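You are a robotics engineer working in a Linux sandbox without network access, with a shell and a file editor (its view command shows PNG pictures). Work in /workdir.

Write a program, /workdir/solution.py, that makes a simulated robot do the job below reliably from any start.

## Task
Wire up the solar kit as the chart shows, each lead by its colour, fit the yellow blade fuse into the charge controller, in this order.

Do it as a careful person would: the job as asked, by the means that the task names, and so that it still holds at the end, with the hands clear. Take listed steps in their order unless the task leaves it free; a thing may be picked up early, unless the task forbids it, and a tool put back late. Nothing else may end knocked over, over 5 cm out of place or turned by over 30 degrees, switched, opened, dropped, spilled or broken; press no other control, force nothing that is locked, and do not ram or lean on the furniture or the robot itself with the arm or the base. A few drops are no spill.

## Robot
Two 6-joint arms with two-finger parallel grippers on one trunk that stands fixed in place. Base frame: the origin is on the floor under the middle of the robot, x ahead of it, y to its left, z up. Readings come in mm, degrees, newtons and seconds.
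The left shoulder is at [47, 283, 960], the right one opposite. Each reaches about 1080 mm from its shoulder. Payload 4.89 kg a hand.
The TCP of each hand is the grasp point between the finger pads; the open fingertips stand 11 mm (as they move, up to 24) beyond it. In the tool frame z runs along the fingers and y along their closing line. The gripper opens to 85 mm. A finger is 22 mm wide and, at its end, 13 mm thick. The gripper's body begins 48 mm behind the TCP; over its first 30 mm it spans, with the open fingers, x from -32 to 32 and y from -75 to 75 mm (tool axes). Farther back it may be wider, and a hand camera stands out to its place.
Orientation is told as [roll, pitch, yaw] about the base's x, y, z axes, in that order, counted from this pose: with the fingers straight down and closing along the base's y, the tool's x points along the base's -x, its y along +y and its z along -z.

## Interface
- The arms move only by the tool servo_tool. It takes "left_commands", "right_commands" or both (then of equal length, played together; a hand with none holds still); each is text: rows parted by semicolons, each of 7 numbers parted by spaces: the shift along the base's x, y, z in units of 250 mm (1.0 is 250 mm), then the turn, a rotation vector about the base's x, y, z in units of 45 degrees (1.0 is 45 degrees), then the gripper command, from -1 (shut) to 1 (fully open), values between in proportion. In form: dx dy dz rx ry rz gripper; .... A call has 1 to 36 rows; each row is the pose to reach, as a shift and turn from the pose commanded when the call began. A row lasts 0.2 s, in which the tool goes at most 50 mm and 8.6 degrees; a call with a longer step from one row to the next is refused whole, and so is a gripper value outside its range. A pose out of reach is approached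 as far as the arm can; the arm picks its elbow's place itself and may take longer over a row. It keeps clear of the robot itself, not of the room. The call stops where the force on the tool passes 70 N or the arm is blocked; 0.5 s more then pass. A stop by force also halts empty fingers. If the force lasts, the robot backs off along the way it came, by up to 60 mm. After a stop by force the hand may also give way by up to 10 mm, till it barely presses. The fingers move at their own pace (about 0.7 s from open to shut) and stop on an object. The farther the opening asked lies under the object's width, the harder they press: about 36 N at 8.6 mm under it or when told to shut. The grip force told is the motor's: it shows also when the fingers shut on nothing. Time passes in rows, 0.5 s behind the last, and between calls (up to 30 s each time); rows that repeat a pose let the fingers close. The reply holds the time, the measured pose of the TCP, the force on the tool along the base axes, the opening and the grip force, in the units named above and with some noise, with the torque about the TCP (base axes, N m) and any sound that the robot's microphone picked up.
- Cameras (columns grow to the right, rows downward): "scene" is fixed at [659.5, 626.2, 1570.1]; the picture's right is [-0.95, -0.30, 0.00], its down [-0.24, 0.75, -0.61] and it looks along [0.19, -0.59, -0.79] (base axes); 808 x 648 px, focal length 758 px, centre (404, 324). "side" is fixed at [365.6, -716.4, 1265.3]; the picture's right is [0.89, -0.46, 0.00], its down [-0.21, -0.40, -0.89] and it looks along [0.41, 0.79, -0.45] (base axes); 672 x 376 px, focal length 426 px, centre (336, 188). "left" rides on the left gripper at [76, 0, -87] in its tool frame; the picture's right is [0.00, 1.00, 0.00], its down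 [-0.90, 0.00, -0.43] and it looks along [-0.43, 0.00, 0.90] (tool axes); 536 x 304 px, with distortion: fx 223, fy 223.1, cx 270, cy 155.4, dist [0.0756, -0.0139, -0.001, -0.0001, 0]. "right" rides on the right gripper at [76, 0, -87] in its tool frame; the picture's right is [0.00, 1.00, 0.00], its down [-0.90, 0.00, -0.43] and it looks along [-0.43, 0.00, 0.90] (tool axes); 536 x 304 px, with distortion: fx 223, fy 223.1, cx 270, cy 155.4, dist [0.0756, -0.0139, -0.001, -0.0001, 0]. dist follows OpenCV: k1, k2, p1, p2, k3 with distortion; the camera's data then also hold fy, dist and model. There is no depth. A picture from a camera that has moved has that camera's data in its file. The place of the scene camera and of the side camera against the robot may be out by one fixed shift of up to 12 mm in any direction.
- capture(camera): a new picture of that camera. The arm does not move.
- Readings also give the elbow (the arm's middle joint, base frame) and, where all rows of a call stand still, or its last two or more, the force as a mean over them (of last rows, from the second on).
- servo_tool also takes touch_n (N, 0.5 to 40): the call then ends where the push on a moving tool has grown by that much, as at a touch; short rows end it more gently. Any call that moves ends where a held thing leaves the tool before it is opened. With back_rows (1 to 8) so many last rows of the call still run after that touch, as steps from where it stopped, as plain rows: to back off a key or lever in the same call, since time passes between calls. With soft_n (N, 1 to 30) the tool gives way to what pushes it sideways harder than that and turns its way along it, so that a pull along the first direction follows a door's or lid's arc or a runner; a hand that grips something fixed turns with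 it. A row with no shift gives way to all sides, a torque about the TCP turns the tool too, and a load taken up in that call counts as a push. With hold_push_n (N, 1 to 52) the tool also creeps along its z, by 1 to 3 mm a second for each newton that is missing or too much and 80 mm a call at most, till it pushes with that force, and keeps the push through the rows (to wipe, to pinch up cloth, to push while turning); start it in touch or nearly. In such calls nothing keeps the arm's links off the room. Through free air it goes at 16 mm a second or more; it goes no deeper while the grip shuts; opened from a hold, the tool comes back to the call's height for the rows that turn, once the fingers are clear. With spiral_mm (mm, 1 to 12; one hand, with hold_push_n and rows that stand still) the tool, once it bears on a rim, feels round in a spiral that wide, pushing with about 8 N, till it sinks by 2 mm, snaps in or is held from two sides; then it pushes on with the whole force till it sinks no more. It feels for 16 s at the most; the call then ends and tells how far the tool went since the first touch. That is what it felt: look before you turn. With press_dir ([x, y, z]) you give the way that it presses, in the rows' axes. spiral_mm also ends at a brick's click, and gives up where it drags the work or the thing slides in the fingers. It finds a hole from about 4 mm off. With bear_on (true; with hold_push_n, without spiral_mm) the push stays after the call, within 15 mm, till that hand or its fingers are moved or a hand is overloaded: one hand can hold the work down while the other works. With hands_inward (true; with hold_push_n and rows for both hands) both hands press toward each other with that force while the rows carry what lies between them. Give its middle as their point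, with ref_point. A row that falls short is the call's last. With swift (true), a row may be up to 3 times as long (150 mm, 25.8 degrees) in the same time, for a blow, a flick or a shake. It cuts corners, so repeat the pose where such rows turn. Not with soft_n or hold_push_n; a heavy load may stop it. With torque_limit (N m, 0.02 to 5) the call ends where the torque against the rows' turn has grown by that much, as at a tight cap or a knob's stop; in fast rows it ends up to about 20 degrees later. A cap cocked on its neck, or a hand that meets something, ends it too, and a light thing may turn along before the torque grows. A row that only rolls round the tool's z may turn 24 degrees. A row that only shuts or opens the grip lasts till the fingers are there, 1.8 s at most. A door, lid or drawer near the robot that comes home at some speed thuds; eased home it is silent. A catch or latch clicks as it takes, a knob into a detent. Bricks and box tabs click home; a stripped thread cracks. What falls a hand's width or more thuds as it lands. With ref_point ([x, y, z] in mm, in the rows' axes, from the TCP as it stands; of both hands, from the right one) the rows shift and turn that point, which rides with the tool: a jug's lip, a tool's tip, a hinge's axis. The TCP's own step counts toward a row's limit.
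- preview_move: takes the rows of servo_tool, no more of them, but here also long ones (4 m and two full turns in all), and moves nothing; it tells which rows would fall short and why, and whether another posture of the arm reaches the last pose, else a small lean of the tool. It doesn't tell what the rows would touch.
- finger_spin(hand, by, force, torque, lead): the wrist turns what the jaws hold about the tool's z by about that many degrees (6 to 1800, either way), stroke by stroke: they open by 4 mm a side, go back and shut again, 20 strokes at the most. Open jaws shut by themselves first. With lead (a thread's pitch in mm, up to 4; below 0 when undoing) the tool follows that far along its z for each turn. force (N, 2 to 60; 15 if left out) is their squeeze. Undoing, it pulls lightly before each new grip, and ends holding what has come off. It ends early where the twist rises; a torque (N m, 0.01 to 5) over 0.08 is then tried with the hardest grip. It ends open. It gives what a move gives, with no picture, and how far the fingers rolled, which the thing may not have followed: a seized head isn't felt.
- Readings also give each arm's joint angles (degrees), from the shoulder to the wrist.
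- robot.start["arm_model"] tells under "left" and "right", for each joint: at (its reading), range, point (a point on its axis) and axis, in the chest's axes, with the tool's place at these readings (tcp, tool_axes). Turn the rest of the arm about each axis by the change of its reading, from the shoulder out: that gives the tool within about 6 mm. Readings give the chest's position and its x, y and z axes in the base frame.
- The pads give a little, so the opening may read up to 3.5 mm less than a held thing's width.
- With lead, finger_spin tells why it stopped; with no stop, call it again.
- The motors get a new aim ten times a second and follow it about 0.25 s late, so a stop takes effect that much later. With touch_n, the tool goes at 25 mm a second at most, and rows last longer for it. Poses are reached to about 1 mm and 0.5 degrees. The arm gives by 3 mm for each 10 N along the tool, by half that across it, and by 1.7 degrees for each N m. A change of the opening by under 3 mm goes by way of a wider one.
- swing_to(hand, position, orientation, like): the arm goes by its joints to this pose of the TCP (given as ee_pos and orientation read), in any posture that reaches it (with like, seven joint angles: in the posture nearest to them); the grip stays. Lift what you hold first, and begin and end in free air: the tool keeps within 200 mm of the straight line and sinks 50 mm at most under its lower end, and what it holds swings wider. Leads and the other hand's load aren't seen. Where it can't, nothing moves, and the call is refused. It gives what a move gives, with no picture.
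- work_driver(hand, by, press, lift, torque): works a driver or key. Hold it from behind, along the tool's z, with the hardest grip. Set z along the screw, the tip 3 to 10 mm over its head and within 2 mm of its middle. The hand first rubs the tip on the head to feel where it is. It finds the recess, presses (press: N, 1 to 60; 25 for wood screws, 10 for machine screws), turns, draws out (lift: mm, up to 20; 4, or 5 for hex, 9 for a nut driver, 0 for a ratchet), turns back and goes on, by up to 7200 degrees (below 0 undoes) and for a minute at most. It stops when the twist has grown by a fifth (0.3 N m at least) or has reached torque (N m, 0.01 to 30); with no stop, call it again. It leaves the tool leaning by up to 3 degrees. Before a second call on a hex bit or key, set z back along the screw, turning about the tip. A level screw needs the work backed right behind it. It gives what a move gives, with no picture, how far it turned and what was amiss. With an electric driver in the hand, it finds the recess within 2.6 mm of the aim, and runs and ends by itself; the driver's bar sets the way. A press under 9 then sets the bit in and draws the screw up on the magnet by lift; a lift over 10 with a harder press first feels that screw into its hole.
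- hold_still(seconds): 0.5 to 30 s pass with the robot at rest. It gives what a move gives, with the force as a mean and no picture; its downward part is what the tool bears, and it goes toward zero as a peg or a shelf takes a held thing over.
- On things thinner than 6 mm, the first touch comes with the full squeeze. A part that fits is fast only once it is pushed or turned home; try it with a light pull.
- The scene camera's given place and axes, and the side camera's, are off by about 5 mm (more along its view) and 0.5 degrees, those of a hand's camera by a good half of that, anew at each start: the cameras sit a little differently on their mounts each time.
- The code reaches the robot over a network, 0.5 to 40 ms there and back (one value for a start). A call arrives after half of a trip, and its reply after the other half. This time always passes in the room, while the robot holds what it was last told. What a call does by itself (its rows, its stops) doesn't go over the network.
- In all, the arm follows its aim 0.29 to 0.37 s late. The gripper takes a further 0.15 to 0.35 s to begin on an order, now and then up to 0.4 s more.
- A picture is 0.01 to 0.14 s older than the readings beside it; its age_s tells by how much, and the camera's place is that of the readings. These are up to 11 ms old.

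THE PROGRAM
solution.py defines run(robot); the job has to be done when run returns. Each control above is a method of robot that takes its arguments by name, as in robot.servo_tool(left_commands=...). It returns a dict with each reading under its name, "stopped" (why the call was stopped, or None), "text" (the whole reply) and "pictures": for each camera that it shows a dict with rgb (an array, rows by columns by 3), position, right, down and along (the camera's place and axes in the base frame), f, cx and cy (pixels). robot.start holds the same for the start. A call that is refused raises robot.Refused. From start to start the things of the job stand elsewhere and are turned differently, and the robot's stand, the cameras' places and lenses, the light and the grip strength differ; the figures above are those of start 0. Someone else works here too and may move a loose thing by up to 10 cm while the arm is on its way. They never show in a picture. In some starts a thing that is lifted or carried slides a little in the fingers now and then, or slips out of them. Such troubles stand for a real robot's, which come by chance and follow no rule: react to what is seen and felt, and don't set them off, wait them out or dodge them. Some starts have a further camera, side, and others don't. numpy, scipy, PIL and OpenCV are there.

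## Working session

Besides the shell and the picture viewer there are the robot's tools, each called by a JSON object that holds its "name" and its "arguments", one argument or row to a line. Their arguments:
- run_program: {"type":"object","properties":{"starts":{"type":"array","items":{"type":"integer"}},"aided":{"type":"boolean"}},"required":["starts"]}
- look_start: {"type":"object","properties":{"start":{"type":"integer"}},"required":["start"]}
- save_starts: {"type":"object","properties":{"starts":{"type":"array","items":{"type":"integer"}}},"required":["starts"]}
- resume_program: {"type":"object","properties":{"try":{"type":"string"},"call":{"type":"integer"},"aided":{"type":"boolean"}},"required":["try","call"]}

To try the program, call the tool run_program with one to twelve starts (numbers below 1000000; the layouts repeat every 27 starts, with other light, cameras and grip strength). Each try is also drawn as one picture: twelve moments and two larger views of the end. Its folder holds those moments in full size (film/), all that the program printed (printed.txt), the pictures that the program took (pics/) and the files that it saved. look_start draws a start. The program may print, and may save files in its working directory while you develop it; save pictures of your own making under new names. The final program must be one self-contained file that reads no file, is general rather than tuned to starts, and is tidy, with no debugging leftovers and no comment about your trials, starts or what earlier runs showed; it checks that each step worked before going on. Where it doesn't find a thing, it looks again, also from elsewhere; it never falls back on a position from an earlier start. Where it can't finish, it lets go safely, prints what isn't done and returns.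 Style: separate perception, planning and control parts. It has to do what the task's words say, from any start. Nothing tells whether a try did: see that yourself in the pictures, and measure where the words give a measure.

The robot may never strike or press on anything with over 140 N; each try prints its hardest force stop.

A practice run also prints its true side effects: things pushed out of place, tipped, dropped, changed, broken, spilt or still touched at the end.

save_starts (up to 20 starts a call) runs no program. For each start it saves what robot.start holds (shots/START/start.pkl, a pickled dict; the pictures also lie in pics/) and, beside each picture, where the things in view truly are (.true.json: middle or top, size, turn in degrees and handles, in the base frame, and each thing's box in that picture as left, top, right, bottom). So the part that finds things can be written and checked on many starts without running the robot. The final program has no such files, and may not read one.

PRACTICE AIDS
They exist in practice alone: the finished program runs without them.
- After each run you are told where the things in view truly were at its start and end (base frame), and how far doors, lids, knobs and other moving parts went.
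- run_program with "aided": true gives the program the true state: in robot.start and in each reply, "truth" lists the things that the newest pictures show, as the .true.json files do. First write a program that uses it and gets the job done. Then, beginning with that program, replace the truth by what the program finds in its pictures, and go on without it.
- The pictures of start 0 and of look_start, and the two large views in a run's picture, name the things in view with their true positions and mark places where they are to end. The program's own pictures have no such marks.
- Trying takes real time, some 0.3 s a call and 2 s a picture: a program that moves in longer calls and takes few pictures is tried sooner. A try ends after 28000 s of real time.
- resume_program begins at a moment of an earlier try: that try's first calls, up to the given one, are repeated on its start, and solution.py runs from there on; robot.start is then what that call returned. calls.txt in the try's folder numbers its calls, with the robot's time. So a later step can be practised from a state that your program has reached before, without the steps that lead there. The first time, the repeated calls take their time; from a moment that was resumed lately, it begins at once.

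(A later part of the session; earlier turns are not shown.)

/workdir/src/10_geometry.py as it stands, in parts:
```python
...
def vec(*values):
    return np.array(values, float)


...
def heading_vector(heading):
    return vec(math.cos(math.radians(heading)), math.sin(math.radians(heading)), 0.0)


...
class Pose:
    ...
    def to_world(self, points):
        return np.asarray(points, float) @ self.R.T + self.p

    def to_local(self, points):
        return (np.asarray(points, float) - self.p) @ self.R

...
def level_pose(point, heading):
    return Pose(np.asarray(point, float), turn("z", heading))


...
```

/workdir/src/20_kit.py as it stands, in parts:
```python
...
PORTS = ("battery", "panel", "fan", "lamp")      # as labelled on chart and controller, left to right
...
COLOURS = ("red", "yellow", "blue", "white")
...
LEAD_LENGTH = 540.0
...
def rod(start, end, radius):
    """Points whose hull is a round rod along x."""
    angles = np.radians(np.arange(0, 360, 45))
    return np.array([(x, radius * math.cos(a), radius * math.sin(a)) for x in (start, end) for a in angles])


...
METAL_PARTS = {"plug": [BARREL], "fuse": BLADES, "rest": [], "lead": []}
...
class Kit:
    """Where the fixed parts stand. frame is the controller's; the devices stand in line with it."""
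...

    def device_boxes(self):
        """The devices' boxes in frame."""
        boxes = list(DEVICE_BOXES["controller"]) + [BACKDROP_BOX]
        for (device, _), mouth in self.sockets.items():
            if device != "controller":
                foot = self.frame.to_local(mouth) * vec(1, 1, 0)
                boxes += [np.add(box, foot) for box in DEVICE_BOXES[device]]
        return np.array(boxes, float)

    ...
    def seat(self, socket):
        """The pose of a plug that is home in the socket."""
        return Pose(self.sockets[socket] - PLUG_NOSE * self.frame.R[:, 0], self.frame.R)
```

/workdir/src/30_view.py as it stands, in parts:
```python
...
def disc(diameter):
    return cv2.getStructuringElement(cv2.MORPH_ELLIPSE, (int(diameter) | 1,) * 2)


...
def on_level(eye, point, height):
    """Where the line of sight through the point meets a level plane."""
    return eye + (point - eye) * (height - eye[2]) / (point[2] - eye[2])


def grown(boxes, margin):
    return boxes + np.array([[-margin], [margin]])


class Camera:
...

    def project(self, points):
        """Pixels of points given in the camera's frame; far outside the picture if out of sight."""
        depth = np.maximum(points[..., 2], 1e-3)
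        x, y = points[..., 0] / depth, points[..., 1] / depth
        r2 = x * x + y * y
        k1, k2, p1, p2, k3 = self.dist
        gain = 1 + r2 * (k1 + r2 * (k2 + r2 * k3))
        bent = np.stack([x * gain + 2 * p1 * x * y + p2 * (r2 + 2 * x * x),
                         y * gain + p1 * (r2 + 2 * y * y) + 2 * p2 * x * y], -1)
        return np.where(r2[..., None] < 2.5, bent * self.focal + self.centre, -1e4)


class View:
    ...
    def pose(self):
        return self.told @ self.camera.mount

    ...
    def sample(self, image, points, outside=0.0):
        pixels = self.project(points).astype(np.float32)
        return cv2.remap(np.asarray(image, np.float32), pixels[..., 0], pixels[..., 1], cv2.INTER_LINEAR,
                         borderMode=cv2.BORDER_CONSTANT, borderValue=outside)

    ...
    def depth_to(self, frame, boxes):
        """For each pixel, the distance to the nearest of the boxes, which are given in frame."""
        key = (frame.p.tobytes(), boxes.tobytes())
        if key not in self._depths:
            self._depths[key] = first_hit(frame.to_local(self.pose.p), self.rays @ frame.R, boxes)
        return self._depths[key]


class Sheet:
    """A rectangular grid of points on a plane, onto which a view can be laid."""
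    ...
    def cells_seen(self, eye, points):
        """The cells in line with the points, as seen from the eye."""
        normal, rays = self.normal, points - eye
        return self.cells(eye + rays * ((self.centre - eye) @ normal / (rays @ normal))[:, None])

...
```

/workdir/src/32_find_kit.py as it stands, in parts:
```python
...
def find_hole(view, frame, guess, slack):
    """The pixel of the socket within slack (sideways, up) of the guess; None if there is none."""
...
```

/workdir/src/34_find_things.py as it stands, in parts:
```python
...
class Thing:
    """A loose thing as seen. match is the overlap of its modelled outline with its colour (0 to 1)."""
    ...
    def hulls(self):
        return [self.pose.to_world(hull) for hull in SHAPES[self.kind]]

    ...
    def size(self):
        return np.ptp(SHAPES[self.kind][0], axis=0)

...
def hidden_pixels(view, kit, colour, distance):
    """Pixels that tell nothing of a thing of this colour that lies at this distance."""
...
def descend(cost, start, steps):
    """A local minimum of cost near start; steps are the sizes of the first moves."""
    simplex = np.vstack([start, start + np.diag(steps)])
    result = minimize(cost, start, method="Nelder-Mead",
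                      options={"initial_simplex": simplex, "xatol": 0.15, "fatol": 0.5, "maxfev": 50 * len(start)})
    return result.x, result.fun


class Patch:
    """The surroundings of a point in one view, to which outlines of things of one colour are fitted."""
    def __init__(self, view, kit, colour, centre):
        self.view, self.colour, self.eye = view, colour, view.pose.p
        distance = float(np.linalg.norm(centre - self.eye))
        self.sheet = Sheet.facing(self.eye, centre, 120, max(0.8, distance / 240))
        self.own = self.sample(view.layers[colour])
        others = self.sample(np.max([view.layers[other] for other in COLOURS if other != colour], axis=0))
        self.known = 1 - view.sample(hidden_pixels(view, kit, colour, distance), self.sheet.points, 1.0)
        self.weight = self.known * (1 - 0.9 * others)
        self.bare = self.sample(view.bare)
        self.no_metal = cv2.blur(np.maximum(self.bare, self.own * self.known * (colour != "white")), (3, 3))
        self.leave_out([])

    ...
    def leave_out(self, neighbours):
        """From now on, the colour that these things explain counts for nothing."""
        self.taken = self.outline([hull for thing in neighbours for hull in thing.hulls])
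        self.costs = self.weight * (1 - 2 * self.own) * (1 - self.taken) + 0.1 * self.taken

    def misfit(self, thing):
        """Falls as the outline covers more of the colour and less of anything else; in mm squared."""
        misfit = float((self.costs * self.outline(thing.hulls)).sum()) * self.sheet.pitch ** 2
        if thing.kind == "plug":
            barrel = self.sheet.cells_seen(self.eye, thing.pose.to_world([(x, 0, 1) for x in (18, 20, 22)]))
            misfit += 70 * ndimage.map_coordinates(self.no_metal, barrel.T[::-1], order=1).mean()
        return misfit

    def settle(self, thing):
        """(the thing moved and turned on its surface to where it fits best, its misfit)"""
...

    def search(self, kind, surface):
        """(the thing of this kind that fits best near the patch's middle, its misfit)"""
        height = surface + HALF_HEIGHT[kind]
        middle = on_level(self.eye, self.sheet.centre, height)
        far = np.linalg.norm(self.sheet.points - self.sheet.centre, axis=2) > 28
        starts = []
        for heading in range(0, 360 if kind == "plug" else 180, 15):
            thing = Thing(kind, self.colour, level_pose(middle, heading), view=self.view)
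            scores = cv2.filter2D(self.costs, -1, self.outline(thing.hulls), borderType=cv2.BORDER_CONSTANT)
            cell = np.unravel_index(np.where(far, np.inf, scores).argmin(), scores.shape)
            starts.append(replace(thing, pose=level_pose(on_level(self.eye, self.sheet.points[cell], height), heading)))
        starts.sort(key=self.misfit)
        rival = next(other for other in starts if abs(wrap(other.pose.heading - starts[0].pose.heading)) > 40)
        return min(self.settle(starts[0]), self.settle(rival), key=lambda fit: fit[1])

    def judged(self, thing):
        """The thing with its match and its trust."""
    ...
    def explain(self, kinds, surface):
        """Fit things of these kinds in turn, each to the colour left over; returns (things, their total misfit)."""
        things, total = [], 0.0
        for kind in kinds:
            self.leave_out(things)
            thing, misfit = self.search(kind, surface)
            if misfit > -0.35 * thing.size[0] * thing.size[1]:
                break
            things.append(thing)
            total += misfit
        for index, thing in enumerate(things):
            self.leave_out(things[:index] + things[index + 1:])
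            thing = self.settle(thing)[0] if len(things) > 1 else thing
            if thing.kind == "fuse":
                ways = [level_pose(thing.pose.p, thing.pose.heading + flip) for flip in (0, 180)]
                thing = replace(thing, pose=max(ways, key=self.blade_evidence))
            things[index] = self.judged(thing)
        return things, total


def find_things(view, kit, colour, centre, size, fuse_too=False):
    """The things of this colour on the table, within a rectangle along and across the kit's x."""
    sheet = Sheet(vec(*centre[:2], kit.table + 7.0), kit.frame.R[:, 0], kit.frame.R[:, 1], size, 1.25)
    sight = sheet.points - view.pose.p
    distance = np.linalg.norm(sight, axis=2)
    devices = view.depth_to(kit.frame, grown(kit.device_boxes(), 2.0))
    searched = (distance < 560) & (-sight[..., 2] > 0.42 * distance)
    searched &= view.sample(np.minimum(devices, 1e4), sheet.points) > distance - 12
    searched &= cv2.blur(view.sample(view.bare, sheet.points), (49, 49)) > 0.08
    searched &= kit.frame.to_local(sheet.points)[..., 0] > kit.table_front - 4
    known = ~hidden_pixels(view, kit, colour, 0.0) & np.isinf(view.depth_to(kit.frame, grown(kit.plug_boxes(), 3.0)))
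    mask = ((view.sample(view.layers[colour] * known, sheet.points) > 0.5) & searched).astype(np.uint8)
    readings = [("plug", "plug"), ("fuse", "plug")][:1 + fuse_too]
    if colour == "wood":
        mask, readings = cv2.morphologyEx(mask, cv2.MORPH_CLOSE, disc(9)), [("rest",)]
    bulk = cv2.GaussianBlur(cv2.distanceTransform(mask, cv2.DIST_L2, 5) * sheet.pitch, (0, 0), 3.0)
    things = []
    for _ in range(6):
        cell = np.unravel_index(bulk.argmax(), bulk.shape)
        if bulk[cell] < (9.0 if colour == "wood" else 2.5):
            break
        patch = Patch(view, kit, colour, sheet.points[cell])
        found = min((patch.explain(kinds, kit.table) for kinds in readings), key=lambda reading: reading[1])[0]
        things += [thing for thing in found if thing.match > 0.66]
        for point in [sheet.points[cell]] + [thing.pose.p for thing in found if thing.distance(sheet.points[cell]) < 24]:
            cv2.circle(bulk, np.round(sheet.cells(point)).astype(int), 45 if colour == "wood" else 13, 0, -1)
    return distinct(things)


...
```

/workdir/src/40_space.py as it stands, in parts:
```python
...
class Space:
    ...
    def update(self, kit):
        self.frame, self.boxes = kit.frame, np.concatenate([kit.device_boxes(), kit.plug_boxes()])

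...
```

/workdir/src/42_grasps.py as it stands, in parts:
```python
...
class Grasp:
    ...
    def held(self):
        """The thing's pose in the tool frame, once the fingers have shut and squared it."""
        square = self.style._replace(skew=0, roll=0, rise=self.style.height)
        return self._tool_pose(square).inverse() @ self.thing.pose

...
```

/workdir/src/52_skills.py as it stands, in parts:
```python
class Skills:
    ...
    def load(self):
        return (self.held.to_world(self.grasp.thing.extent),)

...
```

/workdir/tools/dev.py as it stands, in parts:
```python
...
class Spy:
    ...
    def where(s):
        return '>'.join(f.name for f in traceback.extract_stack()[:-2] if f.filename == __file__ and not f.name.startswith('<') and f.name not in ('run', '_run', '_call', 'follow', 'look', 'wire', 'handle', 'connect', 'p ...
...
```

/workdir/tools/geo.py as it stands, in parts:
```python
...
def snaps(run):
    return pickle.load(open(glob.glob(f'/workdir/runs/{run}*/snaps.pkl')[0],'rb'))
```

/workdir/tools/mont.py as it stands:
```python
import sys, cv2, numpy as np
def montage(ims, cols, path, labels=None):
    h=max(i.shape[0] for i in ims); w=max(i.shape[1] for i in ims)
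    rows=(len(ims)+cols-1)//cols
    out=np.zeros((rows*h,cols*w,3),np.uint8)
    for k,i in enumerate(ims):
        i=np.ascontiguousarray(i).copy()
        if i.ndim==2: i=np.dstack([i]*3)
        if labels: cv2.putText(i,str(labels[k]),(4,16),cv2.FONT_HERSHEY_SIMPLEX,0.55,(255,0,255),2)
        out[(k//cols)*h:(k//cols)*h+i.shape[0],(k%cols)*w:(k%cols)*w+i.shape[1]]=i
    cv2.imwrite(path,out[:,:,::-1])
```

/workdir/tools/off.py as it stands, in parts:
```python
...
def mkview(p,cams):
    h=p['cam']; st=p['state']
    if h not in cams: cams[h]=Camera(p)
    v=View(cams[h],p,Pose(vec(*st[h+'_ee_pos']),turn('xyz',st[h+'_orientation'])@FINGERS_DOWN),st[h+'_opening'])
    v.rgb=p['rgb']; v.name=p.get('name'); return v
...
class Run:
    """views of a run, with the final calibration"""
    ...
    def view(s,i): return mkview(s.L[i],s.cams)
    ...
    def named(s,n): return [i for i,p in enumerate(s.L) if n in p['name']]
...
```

View /workdir/tmp/a.png

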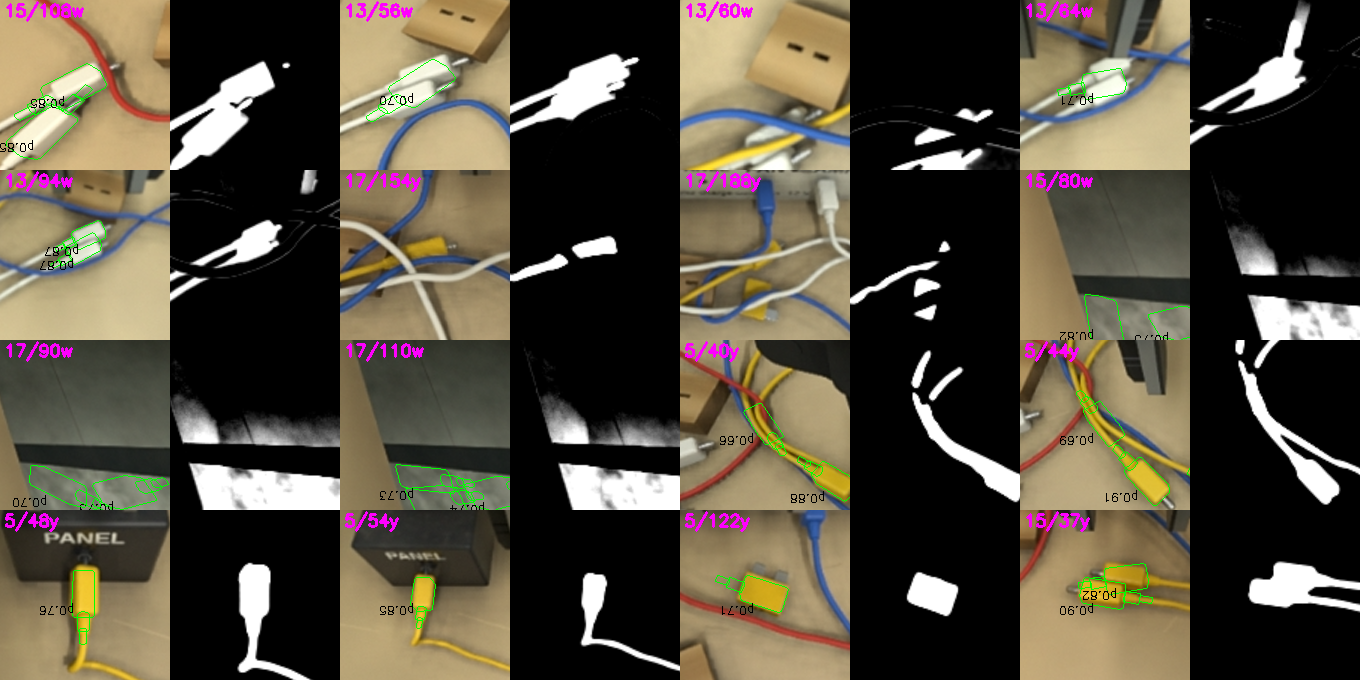

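```bash
cd /workdir && python3 - <<'E'
p='src/34_find_things.py'; s=open(p).read()
s=s.replace('''        others = self.sample(np.max([view.layers[other] for other in COLOURS if other != colour], axis=0))
        self.known = 1 - view.sample(hidden_pixels(view, kit, colour, distance), self.sheet.points, 1.0)
        self.weight = self.known * (1 - 0.9 * others)
        self.bare = self.sample(view.bare)
        self.no_metal = cv2.blur(np.maximum(self.bare, self.own * self.known * (colour != "white")), (3, 3))
''','''        self.known = 1 - view.sample(hidden_pixels(view, kit, colour, distance), self.sheet.points, 1.0)
        self.weight = self.known * (1 - 0.9 * self.sample(view.other_leads(colour)))
        self.no_metal = cv2.blur(np.maximum(self.sample(view.bare), self.own * self.known * (colour != "white")), (3, 3))
''')
s=s.replace('''            thing = self.settle(thing)[0] if len(things) > 1 else thing
''','''            if len(things) > 1:
                thing = min(self.settle(thing), self.search(thing.kind, surface, thing.pose.p), key=lambda fit: fit[1])[0]
''')
s=s.replace('''    def search(self, kind, surface):
        """(the thing of this kind that fits best near the patch's middle, its misfit)"""''','''    def search(self, kind, surface, near=None):
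        """(the thing of this kind that fits best around the patch's middle or near a point, its misfit)"""''')
s=s.replace('''        far = np.linalg.norm(self.sheet.points - self.sheet.centre, axis=2) > 28
''','''        around, reach = (middle, 28) if near is None else (near, 10)
        far = np.linalg.norm(self.sheet.points - self.sheet.at(self.sheet.cells_seen(self.eye, around[None])), axis=2) > reach
''')
s=s.replace('''    searched &= kit.frame.to_local(sheet.points)[..., 0] > kit.table_front - 4
''','''    searched &= kit.on_table(sheet.points, -4.0)
''')
s=s.replace('''    readings = [("plug", "plug"), ("fuse", "plug")][:1 + fuse_too]
    if colour == "wood":
        mask, readings = cv2.morphologyEx(mask, cv2.MORPH_CLOSE, disc(9)), [("rest",)]
''','''    covered = view.sample(view.other_leads(colour), sheet.points) > 0.3
    mask |= cv2.morphologyEx(mask, cv2.MORPH_CLOSE, disc(11)) & (covered | (colour == "wood"))
    readings = [("rest",)] if colour == "wood" else [("plug", "plug"), ("fuse", "plug")][:1 + fuse_too]
''')
s=s.replace("if thing.match > 0.66]\n        for point","if thing.match > 0.7]\n        for point")
open(p,'w').write(s)

p='src/30_view.py'; s=open(p).read()
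s=s.replace('''    def project(self, points):
        return self.camera.project(self.pose.to_local(points))
''','''    def other_leads(self, colour):
        """How far each pixel belongs to a lead of another colour, blurred fringes included."""
        others = cv2.dilate(np.max([self.layers[other] for other in COLOURS if other != colour], axis=0), disc(3))
        return others * (1 - self.layers[colour])

    def project(self, points):
        return self.camera.project(self.pose.to_local(points))
''')
open(p,'w').write(s)

p='src/20_kit.py'; s=open(p).read()
s=s.replace('''    def device_boxes(self):''','''    def on_table(self, points, margin):
        """Whether the points lie that far inside the part of the table that the leads can get to."""
        local = self.frame.to_local(points)
        width = max(abs(self.frame.to_local(mouth)[1]) for mouth in self.sockets.values()) + LEAD_LENGTH / 2
        return (local[..., 0] > self.table_front + margin) & (np.abs(local[..., 1]) < width - margin)

    def device_boxes(self):''')
open(p,'w').write(s)
E
cat > src/36_close_up.py <<'E'


# --- Close looks at one thing ---------------------------------------------------------

def refit(thing, view, kit, neighbours):
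    """The thing as a second view shows it. The two views together tell if it lies on top of something."""
    patches = [Patch(each, kit, thing.colour, thing.pose.p) for each in (thing.view, view)]
    for patch in patches:
        patch.leave_out([other for other in neighbours if other.colour == thing.colour])

    def placed(values):
        return replace(thing, pose=level_pose(thing.pose.p + values[:3], thing.pose.heading + values[3]))

    def cost(values):
        return sum(patch.misfit(placed(values)) for patch in patches) + 6.0 * abs(values[2])

    lifted = np.r_[on_level(thing.view.pose.p, thing.pose.p, thing.pose.p[2] + 18) - thing.pose.p, 0]
    values, _ = min((descend(cost, start, vec(2, 2, 3, 6)) for start in (np.zeros(4), lifted)), key=lambda fit: fit[1])
    fresh = placed(values) if values[2] > 11 else thing
    seen = patches[1].judged(fresh)
    return replace(fresh, match=seen.match, trust=seen.trust)


def trapped_lead(view, thing, held):
    """Whether another lead has got between the fingers together with the thing."""
    x, y, z = np.meshgrid(np.arange(-12, 13), np.linspace(-0.35, 0.35, 7) * thing.size[1], (0, 7, 14))
    points = view.tool.to_world(held.to_world(np.column_stack([x.ravel(), y.ravel(), z.ravel()])))
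    over_body = points[z.ravel() < 10][None]
    vivid = np.max([view.layers[colour] for colour in COLOURS if colour not in (thing.colour, "white")], axis=0)
    return view.sample(vivid, over_body).mean() > 0.08


def stands_in_socket(view, kit, socket, colour):
    """Whether the view shows a plug of this colour in the socket."""
    others = replace(kit, seated={other: c for other, c in kit.seated.items() if other != socket})
    plug = Thing("plug", colour, kit.seat(socket))
    patch = Patch(view, others, colour, plug.pose.p)
    rear = patch.outline([plug.pose.to_world(rod(-24.0, -6.0, 3.5))])
    return (rear * patch.own).sum() > 0.6 * rear.sum() and find_hole(view, kit.frame, kit.sockets[socket], (2, 2)) is None


def line_kernel(length, angle):
    reach = int(length / 2)
    kernel = np.zeros((2 * reach + 1,) * 2, np.uint8)
    end = np.round(reach * heading_vector(angle)[:2]).astype(int)
    return cv2.line(kernel, reach - end, reach + end, 1)


def lead_masks(view, kit, sheet):
    """For each colour, where on the sheet a lead of it is in plain sight."""
    open_view = ~view.fingers & np.isinf(view.depth_to(kit.frame, grown(kit.device_boxes(), 1.5)))
    masks = {colour: (view.sample(view.layers[colour] * open_view, sheet.points) > 0.45) & kit.on_table(sheet.points, 2.0)
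             for colour in (*COLOURS, "wood")}
    return {colour: cv2.morphologyEx(mask.astype(np.uint8), cv2.MORPH_OPEN, np.ones((2, 2), np.uint8))
            for colour, mask in masks.items()}


def crossings(view, kit, centre):
    """For pairs (upper colour, lower colour), the area in which the upper lead interrupts the lower one."""
    sheet = Sheet(vec(*centre[:2], kit.table + 4), kit.frame.R[:, 0], kit.frame.R[:, 1], (400, 560), 1.0)
    masks = lead_masks(view, kit, sheet)
    areas = {}
    for lower in COLOURS:
        bridged = np.zeros_like(masks[lower])
        for angle in range(0, 180, 10):
            along = cv2.morphologyEx(masks[lower], cv2.MORPH_OPEN, line_kernel(9, angle))
            bridged |= cv2.morphologyEx(along, cv2.MORPH_CLOSE, line_kernel(25, angle))
        gaps = bridged * (1 - cv2.dilate(masks[lower], disc(3)))
        areas.update({(upper, lower): int((gaps * masks[upper]).sum()) for upper in COLOURS if upper != lower})
    return areas


class Clutter:
    """A map of what lies around a thing: flat where a lead lies, raised where something stands higher."""

    def __init__(self, thing, kit, neighbours):
        self.thing, view = thing, thing.view
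        centre = vec(*thing.pose.p[:2], thing.underside + 4.0)
        self.sheet = sheet = Sheet(centre, kit.frame.R[:, 0], kit.frame.R[:, 1], (440, 640), 1.0)
        masks = lead_masks(view, kit, sheet)
        self.stretches = self._follow_lead(masks) if thing.kind == "plug" else []

        def outline(hulls):
            return (sheet.outline(view.pose.p, hulls, 1) > 0.5).astype(np.uint8)

        body = outline(thing.hulls[:1])
        own = outline(thing.hulls + [thing.pose.to_world(hull) for hull in METAL_PARTS[thing.kind]]
                      + [stretch.hulls[0] for stretch in self.stretches])
        others = np.max([mask for colour, mask in masks.items() if colour != thing.colour], axis=0)
        others *= 1 - cv2.dilate(outline([thing.pose.to_world(hull) for hull in METAL_PARTS[thing.kind]]), disc(5))
        flat = np.maximum(others, masks[thing.colour] * (1 - cv2.dilate(own, disc(5))))
        self.flat = cv2.morphologyEx(flat, cv2.MORPH_OPEN, np.ones((2, 2), np.uint8))
        covering = self.flat * cv2.erode(body, disc(7))
        self.raised = np.max([cv2.morphologyEx(self.flat, cv2.MORPH_OPEN, disc(11)),
                              outline([other.hulls[0] for other in neighbours]),
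                              self.flat * cv2.dilate(covering, disc(41)) * (covering.sum() > 6)], axis=0)
        unknown = view.sample(~view.fingers, sheet.points) < 0.5
        self.room = np.minimum(cv2.distanceTransform(1 - self.flat, cv2.DIST_L2, 5), np.where(unknown, 22, 60))

    def at(self, layer, points):
        cells = np.round(self.sheet.cells(points)).astype(int)
        return layer[np.clip(cells[..., 1], 0, layer.shape[0] - 1), np.clip(cells[..., 0], 0, layer.shape[1] - 1)]

    def _follow_lead(self, masks):
        """Stretches of the plug's own lead, 8 mm apart, from its tail as far as the lead can be told."""
        plug = self.thing
        ridge = cv2.GaussianBlur(masks[plug.colour].astype(np.float32), (0, 0), 1.5)
        covered = np.max([masks[colour] for colour in COLOURS if colour != plug.colour], axis=0)
        evidence = np.maximum(ridge, 0.35 * cv2.dilate(covered, disc(3)))
        point, heading, stretches = plug.pose.to_world((-24, 0, 0)), plug.pose.heading, []
        point = on_level(plug.view.pose.p, point, self.sheet.centre[2])
        for _ in range(16):
            def support(bend):
                line = point - np.outer(np.arange(3, 17, 2), heading_vector(heading + bend))
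                return self.at(evidence, line).mean() - 0.002 * abs(bend)

            bend = max(range(-40, 41, 4), key=support)
            if support(bend) < 0.3:
                break
            heading += bend
            point = point - 8 * heading_vector(heading)
            stretches.append(Thing("lead", plug.colour, level_pose(vec(*point[:2], plug.underside + 2.0), heading)))
        return stretches
E
cat > tmp/cr.py <<'E'
exec(open('tools/off.py').read())
for s in (5,17,13,15):
    r=Run(f'008_start{s}')
    for i in r.named('stock'):
        v=r.view(i); kit=r.kit(i+2); kit.seated={}
        t=time.time(); a=crossings(v,kit,v.pose.p+(30,0,0)); print(s,i,{k:n for k,n in a.items() if n},'%.1f'%(time.time()-t))
for s in (0,2,7,8,12,16,19,20,21,25):
    L=pickle.load(open(f'runs/005_start{s}/snaps.pkl','rb')); cams={}
    y0=pickle.load(open('tmp/lay.pkl','rb'))[s][0]
    kit=Kit(level_pose((880,y0,740),0),{(d,d):vec(880,y0+o,775.5) for d,o in zip(PORTS,(215,385,-375,-220))},{},-308)
    for i,p in enumerate(L):
        v=mkview(p,cams) if i<2 or p['name'] in('table','mid') else None
        if p['name'] in ('table',):
            a=crossings(v,kit,v.pose.p+(30,0,0)); print(s,i,p['name'],v.pose.p,{k:n for k,n in a.items() if n})
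E
python3 tmp/cr.py
```

```text
5 20 {} 0.3
5 21 {('yellow', 'red'): 54, ('red', 'yellow'): 25} 0.3
17 22 {('white', 'blue'): 31, ('blue', 'white'): 33} 0.3
17 23 {} 0.3
13 20 {} 0.3
13 21 {} 0.3
15 20 {} 0.3
15 21 {} 0.3
0 2 table [ 656.1  268.8 1038.4] {}
0 3 table [ 655.6 -170.5 1035.3] {}
2 2 table [ 657.1  170.7 1038.2] {}
2 3 table [ 656.9 -269.4 1037.2] {}
7 2 table [ 657.   119.9 1037.4] {}
7 3 table [ 656.6 -319.5 1037.1] {}
8 2 table [ 656.4  221.7 1037. ] {}
8 3 table [ 655.8 -218.8 1037.4] {}
12 2 table [ 656.6  220.7 1039.3] {}
12 3 table [ 656.8 -222.5 1037.6] {}
16 2 table [ 656.5  219.5 1037.2] {('blue', 'white'): 34}
16 3 table [ 656.9 -219.5 1036.4] {('white', 'blue'): 27}
19 2 table [ 655.2  421.  1037.8] {('white', 'blue'): 15, ('blue', 'white'): 7}
19 3 table [ 656.6  -19.3 1037. ] {}
20 2 table [ 655.5  219.7 1037.2] {}
20 3 table [ 656.6 -219.6 1036. ] {('red', 'yellow'): 8}
21 2 table [ 657.3  119.2 1037.7] {}
21 3 table [ 656.8 -319.  1037.1] {('yellow', 'red'): 14, ('red', 'yellow'): 37}
25 2 table [ 657.1  219.5 1037.5] {}
25 3 table [ 656.9 -220.2 1036.4] {('yellow', 'red'): 66, ('red', 'yellow'): 7}
```

```bash
cd /workdir && ls -la src tools && wc -l src/*
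```

```text
src:
total 124
drwxr-xr-x  2 agent agent  4096 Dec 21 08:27 .
drwxr-xr-x 10 agent agent  4096 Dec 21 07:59 ..
-rw-r--r--  1 agent agent   535 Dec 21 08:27 00_head.py
-rw-r--r--  1 agent agent  2329 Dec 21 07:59 10_geometry.py
-rw-r--r--  1 agent agent  5724 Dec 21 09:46 20_kit.py
-rw-r--r--  1 agent agent  8962 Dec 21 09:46 30_view.py
-rw-r--r--  1 agent agent 10412 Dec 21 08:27 32_find_kit.py
-rw-r--r--  1 agent agent 10521 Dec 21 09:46 34_find_things.py
-rw-r--r--  1 agent agent  6780 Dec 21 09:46 36_close_up.py
-rw-r--r--  1 agent agent  7995 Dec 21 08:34 40_space.py
-rw-r--r--  1 agent agent  6358 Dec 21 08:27 42_grasps.py
-rw-r--r--  1 agent agent  7659 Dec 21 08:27 44_plans.py
-rw-r--r--  1 agent agent  6759 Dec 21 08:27 50_arms.py
-rw-r--r--  1 agent agent  7427 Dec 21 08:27 52_skills.py
-rw-r--r--  1 agent agent 13983 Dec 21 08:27 60_job.py

tools:
total 36
drwxr-xr-x  2 agent agent 4096 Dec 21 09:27 .
drwxr-xr-x 10 agent agent 4096 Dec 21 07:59 ..
-rw-r--r--  1 agent agent  520 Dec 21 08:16 build.py
-rw-r--r--  1 agent agent 2664 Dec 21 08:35 dev.py
-rw-r--r--  1 agent agent 1157 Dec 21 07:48 geo.py
-rw-r--r--  1 agent agent  549 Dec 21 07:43 mont.py
-rw-r--r--  1 agent agent 2628 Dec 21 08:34 off.py
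-rw-r--r--  1 agent agent  731 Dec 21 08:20 pics.py
-rw-r--r--  1 agent agent  828 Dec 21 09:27 tr.py
   18 src/00_head.py
   89 src/10_geometry.py
  118 src/20_kit.py
  177 src/30_view.py
  201 src/32_find_kit.py
  206 src/34_find_things.py
  123 src/36_close_up.py
  150 src/40_space.py
  122 src/42_grasps.py
  140 src/44_plans.py
  135 src/50_arms.py
  158 src/52_skills.py
  289 src/60_job.py
 1926 total
```

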